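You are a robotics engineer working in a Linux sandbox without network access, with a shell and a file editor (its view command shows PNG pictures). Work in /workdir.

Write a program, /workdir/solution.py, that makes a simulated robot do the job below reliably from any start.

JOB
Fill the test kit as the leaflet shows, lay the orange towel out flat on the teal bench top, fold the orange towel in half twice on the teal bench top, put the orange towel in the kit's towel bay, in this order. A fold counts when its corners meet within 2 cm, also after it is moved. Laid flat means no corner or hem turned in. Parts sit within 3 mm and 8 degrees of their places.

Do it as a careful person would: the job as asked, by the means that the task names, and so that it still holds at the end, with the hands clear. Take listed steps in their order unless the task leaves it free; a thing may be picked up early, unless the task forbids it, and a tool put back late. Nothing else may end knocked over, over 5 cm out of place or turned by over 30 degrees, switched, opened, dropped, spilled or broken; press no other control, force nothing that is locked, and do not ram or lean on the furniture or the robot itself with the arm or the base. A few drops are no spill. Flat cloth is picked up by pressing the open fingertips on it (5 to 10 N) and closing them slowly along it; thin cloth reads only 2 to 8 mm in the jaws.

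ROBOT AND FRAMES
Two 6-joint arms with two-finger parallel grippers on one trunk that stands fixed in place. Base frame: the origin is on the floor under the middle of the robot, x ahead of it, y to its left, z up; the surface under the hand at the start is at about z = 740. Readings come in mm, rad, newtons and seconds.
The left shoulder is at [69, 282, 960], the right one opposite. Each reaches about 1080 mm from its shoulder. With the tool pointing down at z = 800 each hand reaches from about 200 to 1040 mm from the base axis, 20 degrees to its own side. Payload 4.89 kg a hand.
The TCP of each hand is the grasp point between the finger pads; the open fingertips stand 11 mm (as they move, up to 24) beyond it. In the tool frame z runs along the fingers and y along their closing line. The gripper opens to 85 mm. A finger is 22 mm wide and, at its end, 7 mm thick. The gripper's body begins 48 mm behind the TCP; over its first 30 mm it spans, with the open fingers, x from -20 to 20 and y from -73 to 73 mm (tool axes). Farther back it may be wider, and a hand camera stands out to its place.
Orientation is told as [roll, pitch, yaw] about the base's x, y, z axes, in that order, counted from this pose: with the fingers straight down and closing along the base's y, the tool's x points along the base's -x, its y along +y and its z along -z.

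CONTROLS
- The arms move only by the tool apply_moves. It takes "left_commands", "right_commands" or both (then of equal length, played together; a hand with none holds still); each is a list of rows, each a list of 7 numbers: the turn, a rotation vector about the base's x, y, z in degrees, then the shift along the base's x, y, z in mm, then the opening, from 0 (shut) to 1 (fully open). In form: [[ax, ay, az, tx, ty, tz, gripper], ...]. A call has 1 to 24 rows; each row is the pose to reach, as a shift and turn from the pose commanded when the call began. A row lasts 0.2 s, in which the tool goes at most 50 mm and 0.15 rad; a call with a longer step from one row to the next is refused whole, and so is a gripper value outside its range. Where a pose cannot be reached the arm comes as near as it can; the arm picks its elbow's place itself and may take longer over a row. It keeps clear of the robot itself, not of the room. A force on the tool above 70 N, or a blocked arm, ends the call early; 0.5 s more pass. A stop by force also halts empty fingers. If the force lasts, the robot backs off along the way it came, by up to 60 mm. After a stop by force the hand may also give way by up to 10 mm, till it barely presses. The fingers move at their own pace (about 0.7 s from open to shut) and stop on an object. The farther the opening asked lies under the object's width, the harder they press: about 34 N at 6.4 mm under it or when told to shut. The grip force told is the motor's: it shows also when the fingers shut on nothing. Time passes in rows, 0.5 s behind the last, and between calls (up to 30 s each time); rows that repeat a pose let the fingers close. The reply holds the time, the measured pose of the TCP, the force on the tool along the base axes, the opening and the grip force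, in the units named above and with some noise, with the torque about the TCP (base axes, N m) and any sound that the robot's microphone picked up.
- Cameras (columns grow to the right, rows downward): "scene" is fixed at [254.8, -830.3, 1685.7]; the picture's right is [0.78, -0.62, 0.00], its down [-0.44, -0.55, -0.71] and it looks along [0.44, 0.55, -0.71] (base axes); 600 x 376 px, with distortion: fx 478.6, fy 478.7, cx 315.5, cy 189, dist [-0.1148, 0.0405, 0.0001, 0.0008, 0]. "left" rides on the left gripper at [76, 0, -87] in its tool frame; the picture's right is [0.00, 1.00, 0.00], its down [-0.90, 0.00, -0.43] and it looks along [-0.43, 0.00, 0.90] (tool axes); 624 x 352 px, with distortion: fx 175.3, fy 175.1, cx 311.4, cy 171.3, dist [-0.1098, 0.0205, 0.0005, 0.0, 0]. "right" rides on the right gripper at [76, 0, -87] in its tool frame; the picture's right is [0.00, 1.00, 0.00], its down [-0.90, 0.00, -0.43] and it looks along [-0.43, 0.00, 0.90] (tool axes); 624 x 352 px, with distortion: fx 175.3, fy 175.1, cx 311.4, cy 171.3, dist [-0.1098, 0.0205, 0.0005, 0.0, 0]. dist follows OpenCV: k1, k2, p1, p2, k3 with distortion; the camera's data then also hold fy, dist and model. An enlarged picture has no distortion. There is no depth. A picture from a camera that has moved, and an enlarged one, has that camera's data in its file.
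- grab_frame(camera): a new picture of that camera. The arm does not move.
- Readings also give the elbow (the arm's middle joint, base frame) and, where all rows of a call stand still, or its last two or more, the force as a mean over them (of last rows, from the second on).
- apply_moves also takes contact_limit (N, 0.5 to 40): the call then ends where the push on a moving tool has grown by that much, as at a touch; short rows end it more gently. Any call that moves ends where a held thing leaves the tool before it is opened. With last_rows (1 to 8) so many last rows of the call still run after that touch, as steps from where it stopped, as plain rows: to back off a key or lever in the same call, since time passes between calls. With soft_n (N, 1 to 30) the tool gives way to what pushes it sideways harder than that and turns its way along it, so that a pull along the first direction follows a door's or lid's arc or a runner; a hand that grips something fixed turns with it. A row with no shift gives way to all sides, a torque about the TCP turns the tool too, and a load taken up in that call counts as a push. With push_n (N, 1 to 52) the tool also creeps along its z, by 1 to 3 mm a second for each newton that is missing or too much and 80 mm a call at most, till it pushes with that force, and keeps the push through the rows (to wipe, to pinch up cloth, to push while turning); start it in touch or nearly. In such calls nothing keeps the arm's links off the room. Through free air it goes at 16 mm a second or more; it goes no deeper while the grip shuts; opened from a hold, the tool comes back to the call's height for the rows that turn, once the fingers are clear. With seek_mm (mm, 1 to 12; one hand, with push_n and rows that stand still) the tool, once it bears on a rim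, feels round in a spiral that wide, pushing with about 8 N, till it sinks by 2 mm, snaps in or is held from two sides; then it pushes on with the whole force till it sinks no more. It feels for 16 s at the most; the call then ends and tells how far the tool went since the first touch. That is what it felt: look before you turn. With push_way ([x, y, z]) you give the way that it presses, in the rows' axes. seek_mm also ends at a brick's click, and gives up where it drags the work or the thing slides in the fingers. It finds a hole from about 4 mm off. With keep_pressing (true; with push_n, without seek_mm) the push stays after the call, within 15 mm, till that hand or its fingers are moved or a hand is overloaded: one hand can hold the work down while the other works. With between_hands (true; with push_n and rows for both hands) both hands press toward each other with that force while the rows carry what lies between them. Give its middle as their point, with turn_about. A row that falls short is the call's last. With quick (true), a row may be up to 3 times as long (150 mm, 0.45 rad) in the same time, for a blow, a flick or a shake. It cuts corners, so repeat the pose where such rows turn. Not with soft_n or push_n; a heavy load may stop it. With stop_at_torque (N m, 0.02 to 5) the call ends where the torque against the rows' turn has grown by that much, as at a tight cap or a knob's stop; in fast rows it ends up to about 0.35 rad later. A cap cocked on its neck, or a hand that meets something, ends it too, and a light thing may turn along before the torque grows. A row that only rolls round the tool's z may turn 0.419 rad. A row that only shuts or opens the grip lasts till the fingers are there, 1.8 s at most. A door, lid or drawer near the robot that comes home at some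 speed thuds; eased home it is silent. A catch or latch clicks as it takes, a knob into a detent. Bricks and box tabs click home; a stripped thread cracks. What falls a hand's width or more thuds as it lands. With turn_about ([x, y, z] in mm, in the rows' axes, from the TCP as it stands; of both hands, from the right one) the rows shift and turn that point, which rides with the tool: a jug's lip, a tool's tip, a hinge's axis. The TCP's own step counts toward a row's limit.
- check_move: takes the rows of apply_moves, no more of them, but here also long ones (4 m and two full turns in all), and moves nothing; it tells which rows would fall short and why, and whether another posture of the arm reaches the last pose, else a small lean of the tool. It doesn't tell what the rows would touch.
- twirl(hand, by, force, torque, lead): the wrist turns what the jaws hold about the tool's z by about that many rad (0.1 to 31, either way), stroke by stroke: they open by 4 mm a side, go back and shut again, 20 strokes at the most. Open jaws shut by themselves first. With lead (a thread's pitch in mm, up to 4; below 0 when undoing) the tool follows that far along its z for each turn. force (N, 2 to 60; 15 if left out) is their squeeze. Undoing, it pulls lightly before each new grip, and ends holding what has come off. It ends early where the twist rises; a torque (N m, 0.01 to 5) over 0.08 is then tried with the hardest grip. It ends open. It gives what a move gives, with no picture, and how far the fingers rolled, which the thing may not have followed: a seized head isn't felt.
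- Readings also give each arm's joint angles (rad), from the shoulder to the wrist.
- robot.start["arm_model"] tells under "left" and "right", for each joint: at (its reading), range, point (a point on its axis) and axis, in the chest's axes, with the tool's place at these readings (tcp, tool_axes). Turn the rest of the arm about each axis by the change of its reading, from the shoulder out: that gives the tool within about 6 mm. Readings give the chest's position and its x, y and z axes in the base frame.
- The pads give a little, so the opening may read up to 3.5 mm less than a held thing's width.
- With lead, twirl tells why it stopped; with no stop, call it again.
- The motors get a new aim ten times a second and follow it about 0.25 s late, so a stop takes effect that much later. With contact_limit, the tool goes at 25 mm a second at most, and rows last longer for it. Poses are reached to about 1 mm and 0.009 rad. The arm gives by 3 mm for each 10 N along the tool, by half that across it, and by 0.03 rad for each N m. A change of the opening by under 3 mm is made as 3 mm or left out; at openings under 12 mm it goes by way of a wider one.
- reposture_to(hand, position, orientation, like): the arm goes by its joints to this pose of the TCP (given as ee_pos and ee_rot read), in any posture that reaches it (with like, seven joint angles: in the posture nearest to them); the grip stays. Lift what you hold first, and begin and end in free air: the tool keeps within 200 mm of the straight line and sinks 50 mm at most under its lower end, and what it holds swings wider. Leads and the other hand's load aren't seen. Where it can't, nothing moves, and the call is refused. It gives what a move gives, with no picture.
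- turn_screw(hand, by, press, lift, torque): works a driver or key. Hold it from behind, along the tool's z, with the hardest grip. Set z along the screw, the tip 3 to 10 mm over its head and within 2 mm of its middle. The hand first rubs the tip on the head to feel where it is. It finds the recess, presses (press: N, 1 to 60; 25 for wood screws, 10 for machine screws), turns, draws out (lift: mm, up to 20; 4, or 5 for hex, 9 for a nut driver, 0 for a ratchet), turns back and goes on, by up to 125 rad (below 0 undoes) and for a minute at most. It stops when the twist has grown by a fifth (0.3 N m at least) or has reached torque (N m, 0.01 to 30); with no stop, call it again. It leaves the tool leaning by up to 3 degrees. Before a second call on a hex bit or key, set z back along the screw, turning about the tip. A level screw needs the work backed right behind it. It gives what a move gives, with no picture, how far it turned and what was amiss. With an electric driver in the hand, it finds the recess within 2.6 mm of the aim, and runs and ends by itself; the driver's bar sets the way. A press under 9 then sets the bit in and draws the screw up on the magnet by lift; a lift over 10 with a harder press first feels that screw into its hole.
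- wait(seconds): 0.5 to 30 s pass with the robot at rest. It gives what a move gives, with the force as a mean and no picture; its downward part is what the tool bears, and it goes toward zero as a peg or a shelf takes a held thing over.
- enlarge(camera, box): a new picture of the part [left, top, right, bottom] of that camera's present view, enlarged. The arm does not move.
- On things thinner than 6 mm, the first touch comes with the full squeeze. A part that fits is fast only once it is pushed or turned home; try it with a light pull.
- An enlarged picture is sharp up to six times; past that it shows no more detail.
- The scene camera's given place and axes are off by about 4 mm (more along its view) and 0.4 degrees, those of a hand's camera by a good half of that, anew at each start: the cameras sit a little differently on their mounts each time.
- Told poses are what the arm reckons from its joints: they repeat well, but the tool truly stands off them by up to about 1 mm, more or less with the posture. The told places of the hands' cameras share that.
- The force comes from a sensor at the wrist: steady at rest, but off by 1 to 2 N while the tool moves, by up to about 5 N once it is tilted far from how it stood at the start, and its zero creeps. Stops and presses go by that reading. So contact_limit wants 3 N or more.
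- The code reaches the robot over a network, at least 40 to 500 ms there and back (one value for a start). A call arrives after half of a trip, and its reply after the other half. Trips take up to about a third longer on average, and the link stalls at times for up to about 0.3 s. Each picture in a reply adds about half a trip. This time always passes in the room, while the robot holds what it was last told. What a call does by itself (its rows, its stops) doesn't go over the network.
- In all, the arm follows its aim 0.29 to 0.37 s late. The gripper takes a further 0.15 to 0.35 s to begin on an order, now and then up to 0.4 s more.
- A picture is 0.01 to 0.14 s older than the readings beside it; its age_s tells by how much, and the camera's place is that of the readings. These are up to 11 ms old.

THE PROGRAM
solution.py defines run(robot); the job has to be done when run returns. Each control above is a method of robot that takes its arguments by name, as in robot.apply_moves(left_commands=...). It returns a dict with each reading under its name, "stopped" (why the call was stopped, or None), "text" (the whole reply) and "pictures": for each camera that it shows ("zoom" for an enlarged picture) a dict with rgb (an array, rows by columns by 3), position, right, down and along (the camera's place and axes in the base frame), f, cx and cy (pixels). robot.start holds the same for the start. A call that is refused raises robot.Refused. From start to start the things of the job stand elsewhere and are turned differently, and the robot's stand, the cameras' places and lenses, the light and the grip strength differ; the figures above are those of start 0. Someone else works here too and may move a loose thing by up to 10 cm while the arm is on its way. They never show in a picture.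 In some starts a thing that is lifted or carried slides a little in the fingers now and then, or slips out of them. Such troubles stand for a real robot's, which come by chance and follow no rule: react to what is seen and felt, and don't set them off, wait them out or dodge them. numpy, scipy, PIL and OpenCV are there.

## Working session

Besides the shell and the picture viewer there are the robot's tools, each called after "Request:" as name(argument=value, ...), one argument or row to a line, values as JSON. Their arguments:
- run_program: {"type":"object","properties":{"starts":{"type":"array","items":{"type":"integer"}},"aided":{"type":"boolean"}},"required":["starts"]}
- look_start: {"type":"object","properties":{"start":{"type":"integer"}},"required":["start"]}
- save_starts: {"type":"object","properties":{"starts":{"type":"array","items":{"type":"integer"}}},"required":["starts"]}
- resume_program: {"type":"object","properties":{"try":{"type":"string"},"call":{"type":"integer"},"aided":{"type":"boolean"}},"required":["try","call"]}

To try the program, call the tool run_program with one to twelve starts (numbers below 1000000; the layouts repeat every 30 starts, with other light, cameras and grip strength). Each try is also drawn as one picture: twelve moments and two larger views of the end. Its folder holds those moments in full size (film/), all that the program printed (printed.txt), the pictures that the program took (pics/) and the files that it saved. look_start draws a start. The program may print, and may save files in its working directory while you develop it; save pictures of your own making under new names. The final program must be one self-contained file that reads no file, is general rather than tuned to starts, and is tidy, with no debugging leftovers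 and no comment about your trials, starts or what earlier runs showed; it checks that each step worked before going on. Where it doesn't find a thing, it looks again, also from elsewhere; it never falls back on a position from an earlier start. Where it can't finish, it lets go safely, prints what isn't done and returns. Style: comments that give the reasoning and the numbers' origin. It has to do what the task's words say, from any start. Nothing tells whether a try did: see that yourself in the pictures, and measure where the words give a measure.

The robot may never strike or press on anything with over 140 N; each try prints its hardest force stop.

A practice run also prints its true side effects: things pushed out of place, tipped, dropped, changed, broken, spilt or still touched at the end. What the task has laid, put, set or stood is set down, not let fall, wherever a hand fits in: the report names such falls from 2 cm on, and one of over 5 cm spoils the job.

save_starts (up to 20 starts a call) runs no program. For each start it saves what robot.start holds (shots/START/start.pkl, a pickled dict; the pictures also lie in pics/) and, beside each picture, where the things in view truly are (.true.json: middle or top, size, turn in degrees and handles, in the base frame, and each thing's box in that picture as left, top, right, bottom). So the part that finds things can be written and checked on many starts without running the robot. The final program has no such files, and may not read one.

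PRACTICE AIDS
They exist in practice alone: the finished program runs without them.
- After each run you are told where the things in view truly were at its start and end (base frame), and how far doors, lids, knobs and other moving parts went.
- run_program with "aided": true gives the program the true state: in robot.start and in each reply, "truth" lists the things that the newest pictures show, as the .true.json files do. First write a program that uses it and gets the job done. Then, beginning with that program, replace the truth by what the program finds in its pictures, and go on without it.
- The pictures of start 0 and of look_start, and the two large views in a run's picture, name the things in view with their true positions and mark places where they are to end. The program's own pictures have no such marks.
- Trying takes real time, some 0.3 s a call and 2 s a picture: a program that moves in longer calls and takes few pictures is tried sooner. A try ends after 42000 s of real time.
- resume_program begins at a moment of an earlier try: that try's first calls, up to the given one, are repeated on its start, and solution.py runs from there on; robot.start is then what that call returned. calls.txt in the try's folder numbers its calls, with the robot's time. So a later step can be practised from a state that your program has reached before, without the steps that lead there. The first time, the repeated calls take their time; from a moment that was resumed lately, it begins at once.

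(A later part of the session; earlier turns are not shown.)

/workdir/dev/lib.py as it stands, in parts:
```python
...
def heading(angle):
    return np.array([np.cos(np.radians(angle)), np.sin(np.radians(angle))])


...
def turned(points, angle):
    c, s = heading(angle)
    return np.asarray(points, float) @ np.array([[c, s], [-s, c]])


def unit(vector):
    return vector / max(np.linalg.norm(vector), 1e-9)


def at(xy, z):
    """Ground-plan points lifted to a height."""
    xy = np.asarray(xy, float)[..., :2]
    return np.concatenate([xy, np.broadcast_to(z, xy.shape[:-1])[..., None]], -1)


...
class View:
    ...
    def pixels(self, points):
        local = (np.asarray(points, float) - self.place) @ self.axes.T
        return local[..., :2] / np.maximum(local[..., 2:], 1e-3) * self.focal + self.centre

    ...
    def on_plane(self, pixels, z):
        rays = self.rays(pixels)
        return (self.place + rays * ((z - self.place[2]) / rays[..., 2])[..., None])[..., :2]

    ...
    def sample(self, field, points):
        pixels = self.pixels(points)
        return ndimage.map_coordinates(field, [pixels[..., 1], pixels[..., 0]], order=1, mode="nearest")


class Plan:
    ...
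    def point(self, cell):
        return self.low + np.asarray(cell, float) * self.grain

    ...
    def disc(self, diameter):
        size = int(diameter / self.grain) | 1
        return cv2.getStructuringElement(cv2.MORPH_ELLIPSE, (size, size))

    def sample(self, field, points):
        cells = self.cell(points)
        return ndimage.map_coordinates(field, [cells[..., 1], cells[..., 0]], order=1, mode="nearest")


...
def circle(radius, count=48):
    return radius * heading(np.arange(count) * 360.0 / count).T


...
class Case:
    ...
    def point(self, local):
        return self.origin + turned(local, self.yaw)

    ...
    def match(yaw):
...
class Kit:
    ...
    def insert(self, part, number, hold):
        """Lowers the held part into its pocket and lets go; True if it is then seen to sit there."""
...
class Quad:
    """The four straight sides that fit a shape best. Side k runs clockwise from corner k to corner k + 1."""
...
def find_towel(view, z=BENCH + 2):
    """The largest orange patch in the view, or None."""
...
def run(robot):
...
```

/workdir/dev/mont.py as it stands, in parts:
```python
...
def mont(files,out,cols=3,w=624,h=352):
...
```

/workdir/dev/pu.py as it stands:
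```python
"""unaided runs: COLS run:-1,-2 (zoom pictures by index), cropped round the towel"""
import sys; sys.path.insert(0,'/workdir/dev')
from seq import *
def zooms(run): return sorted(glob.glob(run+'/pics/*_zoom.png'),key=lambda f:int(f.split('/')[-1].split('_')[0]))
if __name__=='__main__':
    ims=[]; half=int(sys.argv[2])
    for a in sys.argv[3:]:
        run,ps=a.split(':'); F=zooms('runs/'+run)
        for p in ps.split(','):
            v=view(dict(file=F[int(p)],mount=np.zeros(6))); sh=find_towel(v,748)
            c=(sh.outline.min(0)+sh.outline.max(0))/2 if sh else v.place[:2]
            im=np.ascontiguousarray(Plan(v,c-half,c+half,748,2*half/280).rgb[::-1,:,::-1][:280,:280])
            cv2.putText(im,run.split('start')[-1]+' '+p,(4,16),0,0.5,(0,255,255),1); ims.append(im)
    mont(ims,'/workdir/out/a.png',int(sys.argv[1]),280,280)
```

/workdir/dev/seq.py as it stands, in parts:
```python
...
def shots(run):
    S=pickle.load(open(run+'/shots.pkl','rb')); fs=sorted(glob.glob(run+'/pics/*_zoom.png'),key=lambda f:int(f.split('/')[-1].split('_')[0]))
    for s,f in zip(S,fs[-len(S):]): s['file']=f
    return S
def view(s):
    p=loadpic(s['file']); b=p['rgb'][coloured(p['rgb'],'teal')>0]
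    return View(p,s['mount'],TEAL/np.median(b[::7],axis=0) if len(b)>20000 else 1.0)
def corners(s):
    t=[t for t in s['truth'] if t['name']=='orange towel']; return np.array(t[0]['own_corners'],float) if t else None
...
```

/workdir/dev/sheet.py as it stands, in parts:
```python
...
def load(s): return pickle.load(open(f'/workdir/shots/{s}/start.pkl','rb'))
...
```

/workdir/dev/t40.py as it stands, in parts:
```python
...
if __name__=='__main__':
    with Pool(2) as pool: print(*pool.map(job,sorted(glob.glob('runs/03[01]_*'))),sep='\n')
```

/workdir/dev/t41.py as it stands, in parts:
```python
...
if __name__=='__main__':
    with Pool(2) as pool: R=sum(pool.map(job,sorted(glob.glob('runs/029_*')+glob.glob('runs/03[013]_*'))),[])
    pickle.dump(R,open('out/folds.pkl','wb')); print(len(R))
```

```bash
cd /workdir && cat > dev/t45.py <<'E'
"""stack pictures with true corners: outline features against the true gap"""
import sys; sys.path.insert(0,'/workdir/dev')
from pu import *
from multiprocessing import Pool
def job(run):
    out=[]
    try: S=shots(run)
    except Exception: return out
    for n,s in enumerate(S):
        C=corners(s)
        if C is None or s['tag']!='observe' or 'file' not in s: continue
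        g=max(np.linalg.norm(a-b) for a in C for b in C)
        if g>60 or C[:,2].min()<739: continue
        bay=C[:,2].min()>743.5
        v=view(s); z=753 if bay else 746; sh=find_towel(v,z)
        if sh is None or not sh.whole or sh.share>.32: continue
        q=Quad(sh); k=np.linalg.norm(q.corners-C[:,:2].mean(0),axis=1).argmin()
        out.append(dict(run=run[5:].replace('start',''),n=n,bay=bay,g=g,C=C,k=k,q=np.roll(q.corners,-k,0),L=np.roll(q.lengths,-k),blunt=np.roll(q.blunt,-k),ragged=q.ragged,share=sh.share,s=s,z=z))
    return out
if __name__=='__main__':
    with Pool(2) as pool: R=sum(pool.map(job,sorted(glob.glob('runs/029_*')+glob.glob('runs/03[01]_*'))),[])
    pickle.dump(R,open('out/stacks.pkl','wb'))
    for r in sorted(R,key=lambda r:(r['bay'],r['g'])):
        q=r['q']; C=r['C']; g2=max(np.linalg.norm(a-b) for a in C[:,:2] for b in C[:,:2])
        print(r['run'],r['n'],'bay' if r['bay'] else '   ',f"g{r['g']:.0f} 2d{g2:.0f}",r['L'].round().astype(int),'diag',round(np.linalg.norm(q[0]-q[2])),round(np.linalg.norm(q[1]-q[3])),'b',r['blunt'].round().astype(int),f"r{r['ragged']:.1f} sh{r['share']:.3f}")
E
python3 dev/t45.py
```

```text
030_155 47     g7 2d7 [147 148 150 153] diag 211 212 b [4 2 3 4] r2.2 sh0.252
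031_159 43     g7 2d6 [144 145 150 148] diag 206 209 b [2 1 2 4] r2.2 sh0.243
030_156 46     g7 2d7 [148 147 148 152] diag 210 211 b [5 2 2 3] r1.2 sh0.248
030_168 45     g9 2d8 [148 149 151 149] diag 210 212 b [1 3 3 5] r1.3 sh0.250
029_135 45     g9 2d8 [145 146 149 153] diag 211 209 b [5 2 3 3] r1.2 sh0.247
031_172 43     g9 2d9 [148 150 150 151] diag 210 213 b [6 4 3 3] r1.9 sh0.251
031_179 45     g9 2d7 [146 147 148 150] diag 209 209 b [3 2 3 3] r2.0 sh0.245
030_159 63     g10 2d5 [145 149 149 150] diag 209 210 b [3 2 3 4] r1.7 sh0.247
029_122 52     g10 2d7 [147 148 149 154] diag 213 210 b [3 1 2 2] r1.2 sh0.251
031_62 55     g10 2d10 [148 148 149 153] diag 212 211 b [2 3 3 4] r1.1 sh0.251
030_150 47     g11 2d10 [147 144 148 154] diag 209 211 b [5 2 2 3] r1.6 sh0.248
029_132 42     g11 2d11 [145 147 149 151] diag 209 210 b [2 2 3 4] r1.8 sh0.247
030_160 52     g11 2d11 [146 148 151 150] diag 211 210 b [4 2 3 4] r1.9 sh0.248
031_122 65     g11 2d11 [146 144 149 151] diag 211 206 b [4 0 3 3] r2.3 sh0.245
030_157 51     g11 2d8 [147 146 150 149] diag 208 211 b [1 2 2 4] r1.1 sh0.247
031_151 46     g11 2d11 [146 145 150 150] diag 208 209 b [3 2 3 5] r1.5 sh0.245
031_51 54     g12 2d11 [146 145 151 151] diag 209 210 b [3 2 3 4] r1.4 sh0.247
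031_173 43     g12 2d11 [147 145 147 151] diag 208 209 b [3 1 2 3] r1.8 sh0.245
031_178 48     g12 2d9 [146 146 150 149] diag 209 208 b [1 2 3 4] r1.3 sh0.245
031_175 48     g12 2d12 [149 146 148 154] diag 212 211 b [8 2 2 3] r2.3 sh0.251
029_139 45     g12 2d12 [144 148 147 152] diag 209 209 b [5 2 3 3] r1.1 sh0.245
031_176 43     g12 2d10 [147 151 149 151] diag 211 213 b [3 3 3 3] r2.2 sh0.252
030_164 50     g12 2d11 [146 145 147 154] diag 211 207 b [4 2 2 5] r1.6 sh0.245
030_158 45     g13 2d13 [145 149 150 150] diag 211 209 b [3 1 3 3] r1.8 sh0.248
030_170 63     g13 2d10 [147 145 149 152] diag 205 214 b [2 3 2 7] r1.3 sh0.246
029_123 52     g13 2d9 [149 148 148 152] diag 211 211 b [5 4 2 3] r2.2 sh0.251
029_136 43     g13 2d13 [147 153 148 154] diag 212 214 b [2 3 2 7] r3.7 sh0.255
029_133 52     g13 2d13 [147 146 149 154] diag 212 209 b [7 5 3 3] r5.3 sh0.248
029_136 41     g13 2d13 [145 150 150 153] diag 210 213 b [1 5 3 4] r2.8 sh0.251
029_161 57     g15 2d15 [144 144 150 153] diag 208 210 b [8 3 2 3] r2.4 sh0.245
029_124 45     g16 2d16 [146 151 149 141] diag 215 199 b [4 1 6 2] r3.4 sh0.240
030_171 43     g17 2d17 [147 143 149 153] diag 215 203 b [7 2 4 2] r3.5 sh0.245
029_143 52     g18 2d16 [145 149 147 150] diag 209 209 b [5 2 3 2] r2.0 sh0.246
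029_137 42     g19 2d19 [147 146 148 152] diag 211 208 b [8 1 2 2] r4.1 sh0.247
029_147 44     g20 2d20 [149 155 149 154] diag 216 213 b [5 1 2 4] r3.7 sh0.259
029_147 42     g21 2d21 [146 151 149 151] diag 212 211 b [5 2 3 2] r2.1 sh0.251
029_161 47     g29 2d29 [144 133 145 157] diag 202 206 b [10  1  9  8] r7.0 sh0.231
029_161 48     g29 2d29 [145 133 144 156] diag 202 206 b [10  2  9  8] r7.1 sh0.232
030_155 50 bay g5 2d4 [148 151 155 154] diag 216 214 b [3 2 2 5] r2.8 sh0.260
030_156 49 bay g7 2d6 [150 152 155 154] diag 220 212 b [5 2 6 3] r1.3 sh0.261
029_132 45 bay g7 2d7 [152 152 153 157] diag 217 217 b [3 3 3 5] r2.3 sh0.264
030_158 48 bay g8 2d8 [149 151 153 150] diag 218 208 b [4 1 4 2] r1.5 sh0.255
031_172 46 bay g8 2d8 [152 151 155 152] diag 216 215 b [5 4 3 5] r1.9 sh0.261
031_159 46 bay g8 2d6 [146 149 157 153] diag 217 210 b [3 1 4 4] r2.0 sh0.256
029_124 48 bay g9 2d8 [152 153 151 139] diag 221 199 b [5 1 7 2] r2.2 sh0.246
029_161 60 bay g9 2d9 [150 149 153 158] diag 218 214 b [8 2 1 4] r3.6 sh0.261
029_139 48 bay g9 2d9 [149 152 152 155] diag 219 212 b [5 1 3 2] r2.3 sh0.261
030_150 50 bay g9 2d9 [149 146 151 156] diag 214 212 b [5 1 0 3] r3.3 sh0.256
031_176 46 bay g9 2d6 [150 153 153 155] diag 217 215 b [3 2 4 5] r1.8 sh0.262
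030_160 55 bay g10 2d8 [149 150 154 149] diag 218 207 b [5 1 4 3] r2.0 sh0.253
029_122 55 bay g10 2d8 [150 151 152 153] diag 218 210 b [3 1 4 3] r1.1 sh0.258
030_159 66 bay g10 2d6 [149 154 155 153] diag 219 213 b [6 1 4 4] r2.3 sh0.262
029_135 48 bay g10 2d8 [150 147 152 151] diag 214 210 b [4 2 3 4] r2.9 sh0.253
029_133 55 bay g10 2d10 [153 154 155 158] diag 221 218 b [7 3 1 5] r4.0 sh0.270
030_157 54 bay g11 2d9 [149 148 151 151] diag 212 212 b [2 3 3 3] r2.7 sh0.253
031_173 46 bay g11 2d9 [150 148 152 153] diag 215 211 b [3 1 3 3] r2.7 sh0.256
031_175 51 bay g11 2d9 [153 148 153 157] diag 215 217 b [6 3 2 4] r1.8 sh0.262
030_170 66 bay g12 2d8 [151 151 153 147] diag 214 212 b [2 5 3 6] r2.6 sh0.255
030_164 55 bay g12 2d12 [148 148 152 154] diag 216 209 b [5 5 3 4] r2.6 sh0.253
031_151 49 bay g12 2d10 [150 148 152 150] diag 214 211 b [4 3 3 4] r2.9 sh0.253
031_179 48 bay g12 2d10 [147 148 157 151] diag 216 210 b [2 0 5 4] r2.0 sh0.255
031_122 68 bay g12 2d11 [148 149 153 154] diag 216 211 b [5 2 5 3] r2.2 sh0.256
029_136 44 bay g13 2d11 [150 152 153 157] diag 218 215 b [3 3 1 6] r3.2 sh0.264
031_178 51 bay g13 2d10 [149 147 153 149] diag 214 210 b [2 2 4 4] r1.7 sh0.252
029_137 45 bay g14 2d14 [152 153 153 157] diag 221 213 b [8 2 1 5] r3.9 sh0.266
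029_123 55 bay g14 2d12 [152 149 152 152] diag 217 210 b [6 1 3 3] r2.1 sh0.256
029_143 56 bay g16 2d16 [149 152 153 159] diag 219 215 b [5 2 2 5] r3.9 sh0.264
030_168 48 bay g17 2d16 [154 149 153 150] diag 218 210 b [5 1 4 3] r1.3 sh0.258
031_62 58 bay g17 2d16 [149 149 153 149] diag 217 208 b [3 1 5 4] r1.4 sh0.253
030_171 46 bay g18 2d16 [148 145 152 151] diag 217 204 b [7 2 4 3] r1.6 sh0.249
029_147 45 bay g28 2d28 [150 157 153 146] diag 221 208 b [5 2 5 5] r3.2 sh0.256
```

```bash
cd /workdir && cat > dev/t46.py <<'E'
import sys,glob,pickle,numpy as np,re
np.set_printoptions(suppress=True,linewidth=220)
rows=[]
for run in sorted(sum([glob.glob(f'runs/{r}_*') for r in sys.argv[1:]],[])):
    S=pickle.load(open(run+'/shots.pkl','rb')); st=[]
    for s in S:
        t=[t for t in s['truth'] if t['name']=='orange towel']
        if not t: continue
        C=np.array(t[0]['own_corners'],float); g=max(np.linalg.norm(a-b) for a in C for b in C)
        if g<40 and s['tag']=='observe': st.append(C)
    if len(st)<3 or st[-1][:,2].min()<743.5: continue
    A,B=st[-2],st[-1]; F=[c for c in st if c[:,2].min()>739][-2]
    o=np.argsort(F[:,2]); 
    rel=lambda C:(C[o]-C[o][0])[1:,:2]
    bench=[t for s in S for t in s['truth'] if 'bench' in t['name']][0]['top']
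    w=re.findall(r'w([\d.]+)',open(run+'/log.txt').read().split('take_edge ->')[-2].splitlines()[-1])
    rows.append((bench[:2],run[5:].replace('start',''),(-rel(F)).round().astype(int).tolist(),(rel(B)+rel(F)).round().astype(int).tolist(),round(max(np.linalg.norm(a-b) for a in B for b in B)),w,A[o][:,2].round().astype(int).tolist(),A[o][:,1].round().astype(int).tolist()))
for r in sorted(rows): print(*r)
E
python3 dev/t46.py 029 030 031
```

```text
[600.0, -70.0] 029_161 [[1, -12], [-4, -14], [-1, -7]] [[3, 4], [1, 7], [-1, 2]] 9 ['4.3'] [729, 734, 736, 739] [553, 545, 544, 550]
[600.0, -20.0] 029_124 [[-4, -5], [0, 10], [3, 2]] [[-1, -1], [-3, -8], [-4, -8]] 9 ['4.8'] [734, 740, 738, 743] [603, 599, 613, 605]
[650.0, -70.0] 029_133 [[-2, 11], [-7, -1], [-2, 5]] [[-1, -1], [0, 2], [-4, -2]] 10 ['4.4'] [734, 733, 735, 744] [550, 560, 551, 556]
[650.0, -70.0] 030_168 [[-3, -3], [-5, 3], [-5, -5]] [[-2, 2], [-3, -5], [-6, -7]] 17 ['4.8'] [730, 736, 737, 742] [557, 556, 561, 553]
[650.0, -20.0] 030_156 [[-4, -1], [0, 5], [0, -1]] [[1, 3], [-1, -1], [-2, -1]] 7 ['4.8'] [731, 733, 734, 745] [602, 601, 605, 603]
[650.0, -20.0] 031_175 [[-5, -11], [-6, -9], [2, -4]] [[0, 4], [2, 6], [-1, -2]] 11 ['4.8'] [726, 728, 731, 740] [600, 595, 598, 605]
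[650.0, 30.0] 031_151 [[1, 3], [-2, -8], [1, -5]] [[-2, -4], [0, 3], [-4, -5]] 12 ['4.7'] [728, 738, 740, 744] [656, 661, 651, 654]
[700.0, -120.0] 029_132 [[-5, -4], [-1, 6], [2, 1]] [[0, 3], [-1, -1], [-3, -2]] 7 ['4.8'] [730, 738, 737, 744] [504, 504, 512, 508]
[700.0, -120.0] 029_147 [[0, 20], [5, 14], [-2, 0]] [[1, -48], [-8, -33], [5, -1]] 28 ['3.5'] [740, 741, 742, 744] [504, 484, 490, 504]
[700.0, -70.0] 029_136 [[-3, -1], [-3, 12], [0, 2]] [[-2, 2], [-5, -4], [-6, -3]] 13 ['4.4'] [739, 741, 741, 745] [544, 543, 556, 546]
[700.0, -20.0] 029_122 [[-4, 0], [-3, 5], [0, -1]] [[-1, 3], [-2, 0], [-4, -2]] 10 ['4.8'] [728, 740, 744, 746] [600, 606, 611, 604]
[700.0, -20.0] 029_139 [[-4, 4], [-1, 12], [-1, 8]] [[1, 2], [0, -3], [-1, -4]] 9 ['4.8'] [734, 736, 733, 742] [595, 599, 605, 604]
[700.0, -20.0] 030_150 [[-2, 2], [3, 10], [3, 3]] [[0, 2], [-1, -1], [-1, -1]] 9 ['4.8'] [728, 734, 732, 745] [596, 601, 607, 604]
[700.0, -20.0] 031_122 [[-4, -1], [2, -8], [-2, 2]] [[0, 4], [-3, 0], [0, 1]] 12 ['4.8'] [725, 737, 744, 742] [597, 605, 599, 609]
[700.0, -20.0] 031_62 [[0, -4], [0, -7], [-3, 3]] [[-3, -1], [-7, -7], [-4, -5]] 17 ['5.0'] [728, 744, 747, 746] [602, 603, 599, 610]
[700.0, 30.0] 030_157 [[0, -4], [2, 2], [6, -5]] [[-1, 4], [-2, 0], [-5, -2]] 11 ['4.9'] [726, 737, 741, 743] [655, 656, 663, 655]
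[700.0, 30.0] 030_170 [[-3, 7], [0, 6], [5, 1]] [[-2, -4], [-2, -4], [-4, -4]] 12 ['4.3'] [727, 727, 731, 743] [648, 656, 656, 656]
[700.0, 30.0] 031_172 [[7, 4], [8, 3], [7, 4]] [[0, 0], [-1, -2], [-1, -4]] 8 ['4.0'] [728, 731, 734, 735] [647, 651, 651, 652]
[750.0, -120.0] 029_123 [[-2, -1], [-4, 2], [-6, -7]] [[-1, 2], [-1, -2], [-2, -2]] 14 ['5.3'] [727, 737, 738, 747] [503, 506, 508, 501]
[750.0, -120.0] 029_135 [[-6, -2], [-1, 4], [-1, -2]] [[1, 2], [-2, -4], [-3, -5]] 10 ['4.8'] [728, 741, 745, 746] [500, 503, 509, 503]
[750.0, -70.0] 029_143 [[0, 3], [4, 16], [8, 14]] [[0, 1], [-2, 0], [-3, -1]] 16 ['4.4'] [737, 738, 737, 746] [543, 547, 558, 557]
[750.0, -70.0] 030_159 [[-2, -2], [-1, -3], [0, 2]] [[0, 3], [-2, 0], [-1, 1]] 10 ['4.5'] [731, 737, 743, 742] [552, 552, 551, 556]
[750.0, -70.0] 031_159 [[-3, 5], [-5, 0], [0, 1]] [[0, 0], [1, 1], [-2, -1]] 8 ['4.8'] [725, 731, 733, 743] [546, 556, 553, 555]
[750.0, -70.0] 031_173 [[-8, 2], [-6, 9], [-3, 2]] [[1, 2], [1, -1], [-2, -2]] 11 ['5.3'] [732, 738, 740, 747] [548, 552, 558, 552]
[750.0, -70.0] 031_176 [[-2, 0], [1, 9], [6, 6]] [[1, 1], [-2, -4], [-3, -6]] 9 ['4.1'] [727, 735, 732, 741] [549, 554, 559, 559]
[750.0, -70.0] 031_179 [[-5, -1], [0, 3], [2, -3]] [[0, 2], [-2, -2], [1, -2]] 12 ['5.2'] [726, 739, 742, 746] [549, 555, 559, 554]
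[750.0, -20.0] 030_158 [[-5, -4], [-1, 8], [2, 3]] [[-2, 0], [-3, -6], [-5, -7]] 8 ['4.4'] [734, 741, 740, 746] [603, 601, 611, 607]
[750.0, -20.0] 030_160 [[-7, -4], [-1, 5], [-1, 0]] [[1, 2], [-2, -4], [-4, -6]] 10 ['4.8'] [736, 741, 740, 747] [607, 604, 612, 606]
[750.0, -20.0] 031_178 [[-3, -8], [-2, 1], [0, -8]] [[0, 4], [-1, -1], [-3, -2]] 13 ['5.0'] [728, 738, 738, 745] [607, 603, 611, 602]
[750.0, 30.0] 029_137 [[4, 17], [-3, -1], [4, 9]] [[-5, -3], [-2, 2], [-5, -3]] 14 ['4.0'] [741, 735, 741, 747] [643, 658, 642, 651]
[750.0, 30.0] 030_155 [[-2, 0], [1, 6], [3, 4]] [[1, 1], [-1, -2], [-3, -4]] 5 ['4.4'] [727, 728, 730, 737] [647, 647, 654, 655]
[750.0, 30.0] 030_164 [[-4, 2], [-1, 7], [7, -1]] [[2, 2], [0, -1], [-2, -3]] 12 ['4.8'] [728, 732, 736, 744] [651, 656, 662, 654]
[750.0, 30.0] 030_171 [[5, 7], [-1, -9], [8, -4]] [[-5, -7], [-3, 0], [-13, -11]] 18 ['4.8'] [734, 742, 744, 746] [656, 664, 648, 653]
```

```bash
cd /workdir && cat > dev/t47.py <<'E'
import sys; sys.path.insert(0,'/workdir/dev')
from pu import *
R=pickle.load(open('out/stacks.pkl','rb'))
R=sorted([r for r in R if r['bay']==(sys.argv[1]=='bay')],key=lambda r:-r['g'])
ims=[]
for r in R[:20]+R[-4:]:
    v=view(r['s']); q=r['q']; a=unit(q[1]-q[0]); b=turned(a,-90)
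    u,w=np.meshgrid(np.arange(-12,68,0.4),np.arange(-12,68,0.4)); P=at(q[0]+u[...,None]*a+w[...,None]*b,r['z'])
    px=v.pixels(P).astype(np.float32); im=cv2.remap(v.rgb,px[...,0],px[...,1],cv2.INTER_CUBIC)[...,::-1].copy()
    g=im.sum(-1).astype(np.float32); m=np.median(g[80:,80:]); im=np.clip(128+(g/m-1)*400,0,255).astype(np.uint8); im=cv2.cvtColor(im,cv2.COLOR_GRAY2BGR)
    for c,col in zip(r['C'][np.argsort(r['C'][:,2])],[(255,0,0),(0,255,0),(0,255,255),(0,0,255)]):
        p=v.on_plane(v.pixels(c),r['z'])-q[0]; cv2.circle(im,(int((p@a+12)/.4),int((p@b+12)/.4)),3,col,-1)
    cv2.putText(im,f"{r['run']} g{r['g']:.0f}",(60,194),0,0.45,(0,255,255),1); ims.append(im)
mont(ims,'/workdir/out/a.png',8,200,200)
E
python3 dev/t47.py bay
```

```text
(no output)
```

View /workdir/out/a.png

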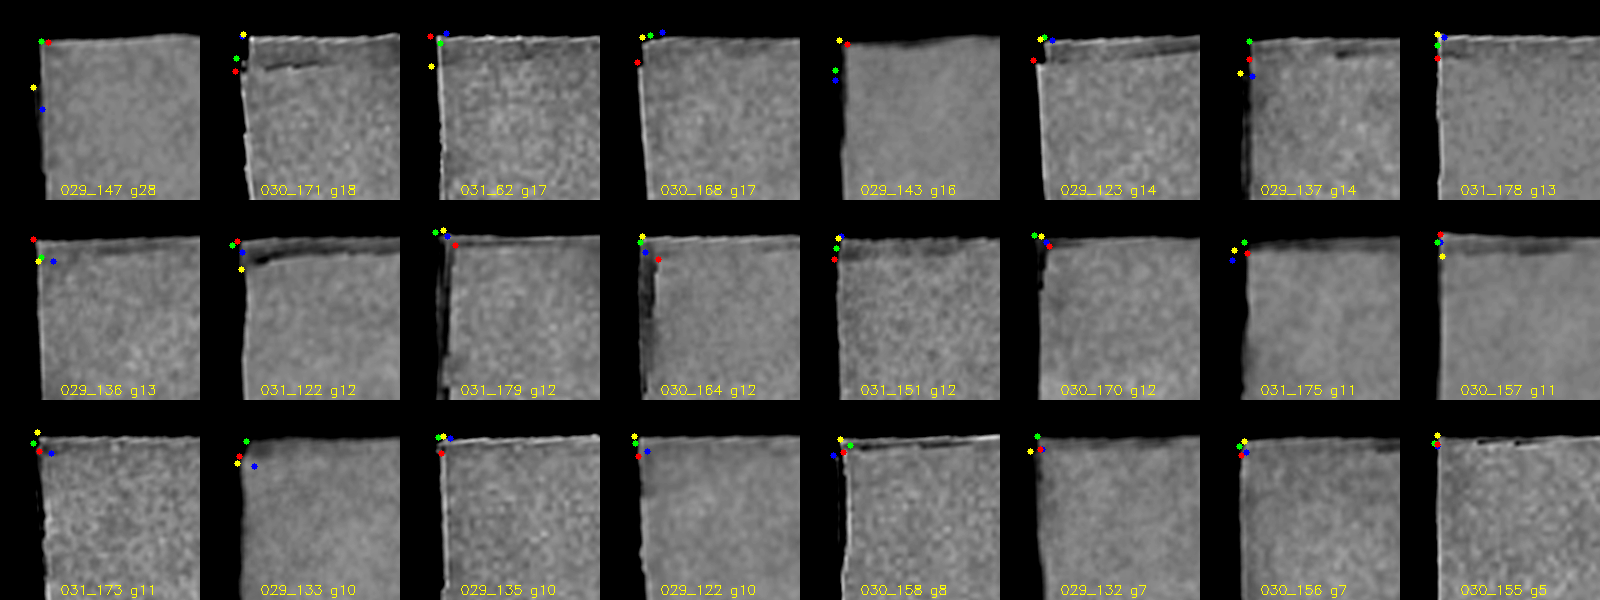

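```bash
cd /workdir && cat > dev/t48.py <<'E'
"""inset top hem near the corner with the four own corners"""
import sys; sys.path.insert(0,'/workdir/dev')
from pu import *
R=pickle.load(open('out/stacks.pkl','rb'))
items=[(r['run'],r['bay'],r['g'],view(r['s'])) for r in R]
for run in sorted(glob.glob('runs/033_*')):
    if '204' in run: continue
    F=zooms(run)
    for p,bay in ((-5,False),(-2,True)): items.append((run[5:].replace('start',''),bay,-1,view(dict(file=F[p],mount=np.zeros(6)))))
out=[]
for name,bay,g,v in items:
    sh=find_towel(v,753 if bay else 746)
    if sh is None or sh.share>.32: continue
    q=Quad(sh); k=(q.corners@heading(135 if bay else -45)).argmax()
    shade=np.log(sh.plan.rgb.sum(-1,dtype=np.float32)+10)
    best=[]
    for a,b in ((-q.outward[k],-q.outward[k-1]),(-q.outward[k-1],-q.outward[k])):
        res=[]
        for slope in np.linspace(-.25,.1,8):
            d,s=np.meshgrid(np.arange(4,36),np.arange(6,42))
            prof=sh.plan.sample(shade,q.corners[k]+(d+slope*(s-6))[...,None]*a+s[...,None]*b).mean(0)
            step=prof[3:]-prof[:-3]; dd=np.arange(4,33)+1.5
            ok=dd>=float(sys.argv[1])
            res.append((step[ok].max(),dd[ok][step[ok].argmax()],slope))
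        best.append(max(res))
    out.append((bay,max(best),name,g))
for bay in (False,True):
    A=sorted([o for o in out if o[0]==bay],key=lambda o:-o[1][0])
    for o in A[:14]: print('bay' if bay else '   ',o[2],f'g{o[3]:.0f}',np.round(o[1],3))
    print('median',np.median([o[1][0] for o in A]))
E
python3 dev/t48.py 12
```

```text
    033_202 g-1 [ 0.3 13.5 -0.1]
    031_122 g11 [ 0.131 12.5   -0.2  ]
    031_62 g10 [ 0.127 12.5   -0.1  ]
    029_137 g19 [ 0.124 13.5   -0.15 ]
    033_210 g-1 [ 0.088 12.5   -0.2  ]
    029_161 g15 [ 0.077 12.5   -0.15 ]
    030_157 g11 [ 0.064 12.5   -0.25 ]
    029_124 g16 [ 0.062 12.5   -0.25 ]
    029_133 g13 [ 0.057 12.5   -0.2  ]
    030_168 g9 [ 0.052 12.5   -0.25 ]
    029_123 g13 [ 0.051 17.5   -0.25 ]
    029_132 g11 [ 0.048 12.5   -0.25 ]
    030_171 g17 [ 0.048 17.5   -0.25 ]
    029_136 g13 [ 0.046 13.5   -0.25 ]
median 0.031620026
bay 033_210 g-1 [ 0.285 12.5   -0.25 ]
bay 031_122 g12 [ 0.279 12.5   -0.25 ]
bay 033_202 g-1 [ 0.261 16.5   -0.1  ]
bay 031_175 g11 [ 0.251 12.5   -0.25 ]
bay 029_137 g14 [ 0.201 12.5   -0.25 ]
bay 029_124 g9 [ 0.182 12.5   -0.25 ]
bay 030_171 g18 [ 0.178 12.5   -0.25 ]
bay 031_173 g11 [ 0.175 12.5   -0.25 ]
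bay 030_160 g10 [ 0.173 12.5   -0.25 ]
bay 030_158 g8 [ 0.171 12.5   -0.25 ]
bay 031_179 g12 [ 0.169 12.5   -0.15 ]
bay 030_150 g9 [ 0.165 12.5   -0.25 ]
bay 029_139 g9 [ 0.165 12.5   -0.25 ]
bay 031_176 g9 [ 0.16 12.5  -0.25]
median 0.1344676
```

```bash
cd /workdir && sed -i 's/np.linspace(-.25,.1,8)/(-.1,-.05,0,.05)/; s/A\[:14\]/A[:8]/' dev/t48.py && python3 dev/t48.py 13 && python3 dev/t48.py 15
```

```text
    033_202 g-1 [ 0.3 13.5 -0.1]
    031_62 g10 [ 0.098 13.5   -0.1  ]
    029_137 g19 [ 0.066 13.5   -0.1  ]
    030_171 g17 [ 0.039 13.5   -0.1  ]
    029_124 g16 [ 0.035 17.5   -0.1  ]
    033_205 g-1 [ 0.031 19.5    0.   ]
    031_122 g11 [ 0.031 20.5   -0.1  ]
    030_150 g11 [ 0.031 13.5   -0.05 ]
median 0.0205307
bay 033_202 g-1 [ 0.261 16.5   -0.1  ]
bay 031_122 g12 [ 0.163 13.5   -0.1  ]
bay 033_210 g-1 [ 0.125 13.5   -0.05 ]
bay 030_171 g18 [ 0.123 16.5    0.   ]
bay 031_151 g12 [ 0.075 13.5   -0.1  ]
bay 029_161 g9 [ 0.071 13.5   -0.05 ]
bay 029_123 g14 [ 0.066 13.5    0.   ]
bay 030_164 g12 [ 0.056 13.5   -0.1  ]
median 0.02762103
    033_202 g-1 [ 0.087 15.5   -0.1  ]
    029_124 g16 [ 0.035 17.5   -0.1  ]
    033_205 g-1 [ 0.031 19.5    0.   ]
    031_122 g11 [ 0.031 20.5   -0.1  ]
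    030_150 g11 [ 0.027 15.5   -0.1  ]
    033_207 g-1 [ 0.026 22.5   -0.05 ]
    030_156 g7 [ 0.026 16.5    0.   ]
    029_123 g13 [ 0.025 16.5   -0.1  ]
median 0.017791271
bay 033_202 g-1 [ 0.261 16.5   -0.1  ]
bay 030_171 g18 [ 0.123 16.5    0.   ]
bay 031_122 g12 [ 0.088 15.5   -0.1  ]
bay 033_210 g-1 [ 0.073 15.5   -0.1  ]
bay 029_161 g9 [ 0.059 15.5   -0.1  ]
bay 031_62 g17 [ 0.055 15.5   -0.05 ]
bay 033_205 g-1 [ 0.05 25.5   0.  ]
bay 029_123 g14 [ 0.047 15.5   -0.05 ]
median 0.022760391
```

```bash
cd /workdir && cat > dev/t49.py <<'E'
import sys; sys.path.insert(0,'/workdir/dev')
from pu import *
R=pickle.load(open('out/stacks.pkl','rb'))
items=[(r['run'],r['bay'],r['g'],view(r['s'])) for r in R]
for run in sorted(glob.glob('runs/033_*')):
    if '204' in run: continue
    F=zooms(run)
    for p,bay in ((-5,False),(-2,True)): items.append((run[5:].replace('start',''),bay,-1,view(dict(file=F[p],mount=np.zeros(6)))))
out=[]
for name,bay,g,v in items:
    sh=find_towel(v,753 if bay else 746)
    if sh is None or sh.share>.32: continue
    q=Quad(sh); k=(q.corners@heading(135 if bay else -45)).argmax(); plan=sh.plan
    inner=cv2.erode(sh.mask,plan.disc(7)).astype(np.float32)
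    shade=cv2.GaussianBlur(np.log(plan.rgb.sum(-1,dtype=np.float32)+10)*inner,(0,0),2)/np.maximum(cv2.GaussianBlur(inner,(0,0),2),1e-3)
    G=np.hypot(*np.gradient(shade)); D=cv2.distanceTransform(sh.mask,cv2.DIST_L2,5)
    P=plan.point(np.argwhere(np.ones_like(D))[:,::-1]).reshape(*D.shape,2); near=np.linalg.norm(P-q.corners[k],axis=-1)<55
    out.append((bay,name,g,[int(((G>t)&(D>m)&z).sum()) for z in (near,True) for m,t in ((13,.022),(13,.03),(15,.022),(15,.03),(17,.022),(20,.022))]))
for bay in (False,True):
    for j in (1,8):
        A=sorted([o for o in out if o[0]==bay],key=lambda o:-o[3][j])
        for o in A[:9]: print('bay' if bay else '   ',o[1],f'g{o[2]:.0f}',o[3][:6],o[3][6:])
        print()
E
python3 dev/t49.py
```

```text
    033_205 g-1 [437, 263, 403, 254, 346, 254] [437, 263, 403, 254, 346, 254]
    033_211 g-1 [264, 115, 221, 92, 178, 117] [279, 125, 221, 92, 178, 117]
    033_202 g-1 [24, 16, 0, 0, 0, 0] [24, 16, 0, 0, 0, 0]
    029_122 g10 [0, 0, 0, 0, 0, 0] [4, 0, 4, 0, 4, 4]
    029_123 g13 [0, 0, 0, 0, 0, 0] [0, 0, 0, 0, 0, 0]
    029_124 g16 [0, 0, 0, 0, 0, 0] [45, 0, 43, 0, 38, 21]
    029_132 g11 [0, 0, 0, 0, 0, 0] [0, 0, 0, 0, 0, 0]
    029_133 g13 [0, 0, 0, 0, 0, 0] [44, 33, 14, 9, 0, 0]
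    029_135 g9 [0, 0, 0, 0, 0, 0] [0, 0, 0, 0, 0, 0]

    033_207 g-1 [0, 0, 0, 0, 0, 0] [2118, 1400, 1946, 1300, 1817, 1623]
    029_161 g29 [0, 0, 0, 0, 0, 0] [1770, 1052, 1633, 962, 1519, 1370]
    029_161 g29 [0, 0, 0, 0, 0, 0] [1701, 1027, 1563, 965, 1463, 1309]
    033_205 g-1 [437, 263, 403, 254, 346, 254] [437, 263, 403, 254, 346, 254]
    033_211 g-1 [264, 115, 221, 92, 178, 117] [279, 125, 221, 92, 178, 117]
    031_179 g9 [0, 0, 0, 0, 0, 0] [236, 177, 167, 129, 103, 25]
    030_157 g11 [0, 0, 0, 0, 0, 0] [128, 104, 82, 68, 32, 0]
    031_122 g11 [0, 0, 0, 0, 0, 0] [122, 101, 74, 65, 29, 0]
    031_159 g7 [0, 0, 0, 0, 0, 0] [135, 114, 67, 55, 12, 0]

bay 033_205 g-1 [438, 351, 374, 296, 302, 185] [442, 351, 378, 296, 306, 189]
bay 033_211 g-1 [448, 326, 395, 288, 340, 250] [455, 326, 402, 288, 347, 257]
bay 033_202 g-1 [93, 72, 28, 19, 3, 0] [93, 72, 28, 19, 3, 0]
bay 031_122 g12 [16, 9, 0, 0, 0, 0] [16, 9, 0, 0, 0, 0]
bay 029_122 g10 [0, 0, 0, 0, 0, 0] [0, 0, 0, 0, 0, 0]
bay 029_123 g14 [0, 0, 0, 0, 0, 0] [0, 0, 0, 0, 0, 0]
bay 029_124 g9 [0, 0, 0, 0, 0, 0] [5, 0, 0, 0, 0, 0]
bay 029_132 g7 [0, 0, 0, 0, 0, 0] [0, 0, 0, 0, 0, 0]
bay 029_133 g10 [0, 0, 0, 0, 0, 0] [0, 0, 0, 0, 0, 0]

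bay 033_207 g-1 [0, 0, 0, 0, 0, 0] [2285, 1393, 2115, 1296, 1957, 1757]
bay 033_211 g-1 [448, 326, 395, 288, 340, 250] [455, 326, 402, 288, 347, 257]
bay 033_205 g-1 [438, 351, 374, 296, 302, 185] [442, 351, 378, 296, 306, 189]
bay 030_171 g18 [39, 0, 35, 0, 7, 0] [48, 0, 35, 0, 7, 0]
bay 033_202 g-1 [93, 72, 28, 19, 3, 0] [93, 72, 28, 19, 3, 0]
bay 031_179 g12 [0, 0, 0, 0, 0, 0] [76, 41, 10, 5, 0, 0]
bay 029_122 g10 [0, 0, 0, 0, 0, 0] [0, 0, 0, 0, 0, 0]
bay 029_123 g14 [0, 0, 0, 0, 0, 0] [0, 0, 0, 0, 0, 0]
bay 029_124 g9 [0, 0, 0, 0, 0, 0] [5, 0, 0, 0, 0, 0]
```

```bash
cd /workdir
python3 - <<'E'
import glob,re
rows=[]
for f in sorted(glob.glob('runs/0[23]*/log.txt')):
    L=open(f).read().split('\n')
    for i,l in enumerate(L):
        m=re.match(r"spread \((\{.*?\}), (-?\d+)",l)
        if not m: continue
        P=eval(m[1]); turn=int(m[2]); j=i+1
        while j<len(L) and not L[j].startswith('observe'): j+=1
        bad=[re.sub(r'.*w[\d.]+ ','',x)[:70] for x in L[i:j] if 'other arm' in x or 'short' in x or 'reach' in x]
        rows.append((turn,f[5:18],[round(v) for v in P['left']],[round(v) for v in P['right']],bad[:1]))
print(len(rows))
for r in sorted(rows):
    if r[0]<-98 or r[0]>50: print(*r)
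print([r for r in rows if -98<=r[0]<=50 and r[4]])
E
```

```text
245
-117 030_start150/ [656, -108] [447, -3] []
-116 029_start133/ [587, -96] [394, -1] []
-115 031_start122/ [611, 246] [418, 335] [' left hand out of reach, approached as far as the arm can: row 12 (row']
-113 025_start74/l [728, -75] [487, 27] []
-113 031_start159/ [752, -40] [516, 60] []
-111 030_start157/ [610, 269] [462, 326] ['stopped in row 17 (left hand): the arm was blocked (arm near the other']
-109 025_start101/ [601, -66] [356, 19] []
-109 027_start122/ [672, -35] [479, 29] []
-109 031_start175/ [652, 34] [506, 85] []
-106 025_start73/l [633, -71] [390, -3] []
-106 025_start75/l [668, 112] [474, 169] []
-106 027_start125/ [725, 246] [538, 300] []
-106 027_start135/ [667, 113] [474, 169] []
-106 029_start135/ [668, 113] [474, 169] []
-105 030_start168/ [647, -68] [396, 0] []
-102 027_start120/ [717, 8] [462, 63] []
-102 030_start164/ [730, -27] [527, 16] []
-101 027_start122/ [648, 50] [457, 89] []
-101 027_start127/ [693, -20] [456, 25] []
-101 029_start124/ [593, -45] [339, 7] []
-101 029_start135/ [708, -10] [475, 36] []
-101 031_start173/ [722, 157] [534, 192] []
-100 025_start94/l [593, -39] [337, 4] []
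-100 031_start176/ [741, 60] [486, 107] []
-100 031_start179/ [662, 17] [485, 47] []
-99 027_start129/ [656, 169] [466, 199] []
-99 030_start158/ [716, -10] [482, 27] []
-99 030_start159/ [657, 170] [466, 200] []
-99 031_start159/ [656, 170] [466, 200] []
-99 031_start179/ [649, 149] [460, 179] []
-99 031_start51/l [741, -2] [486, 37] []
53 031_start175/ [390, -13] [593, -163] []
55 029_start161/ [367, 18] [564, -118] []
55 030_start156/ [404, -44] [593, -174] []
57 025_start79/l [499, 22] [656, -80] []
61 027_start123/ [508, 41] [721, -76] []
[(-69, '030_start155/', [714, 331], [538, 265], [' left hand out of reach, approached as far as the arm can: row 17 (row'])]
```

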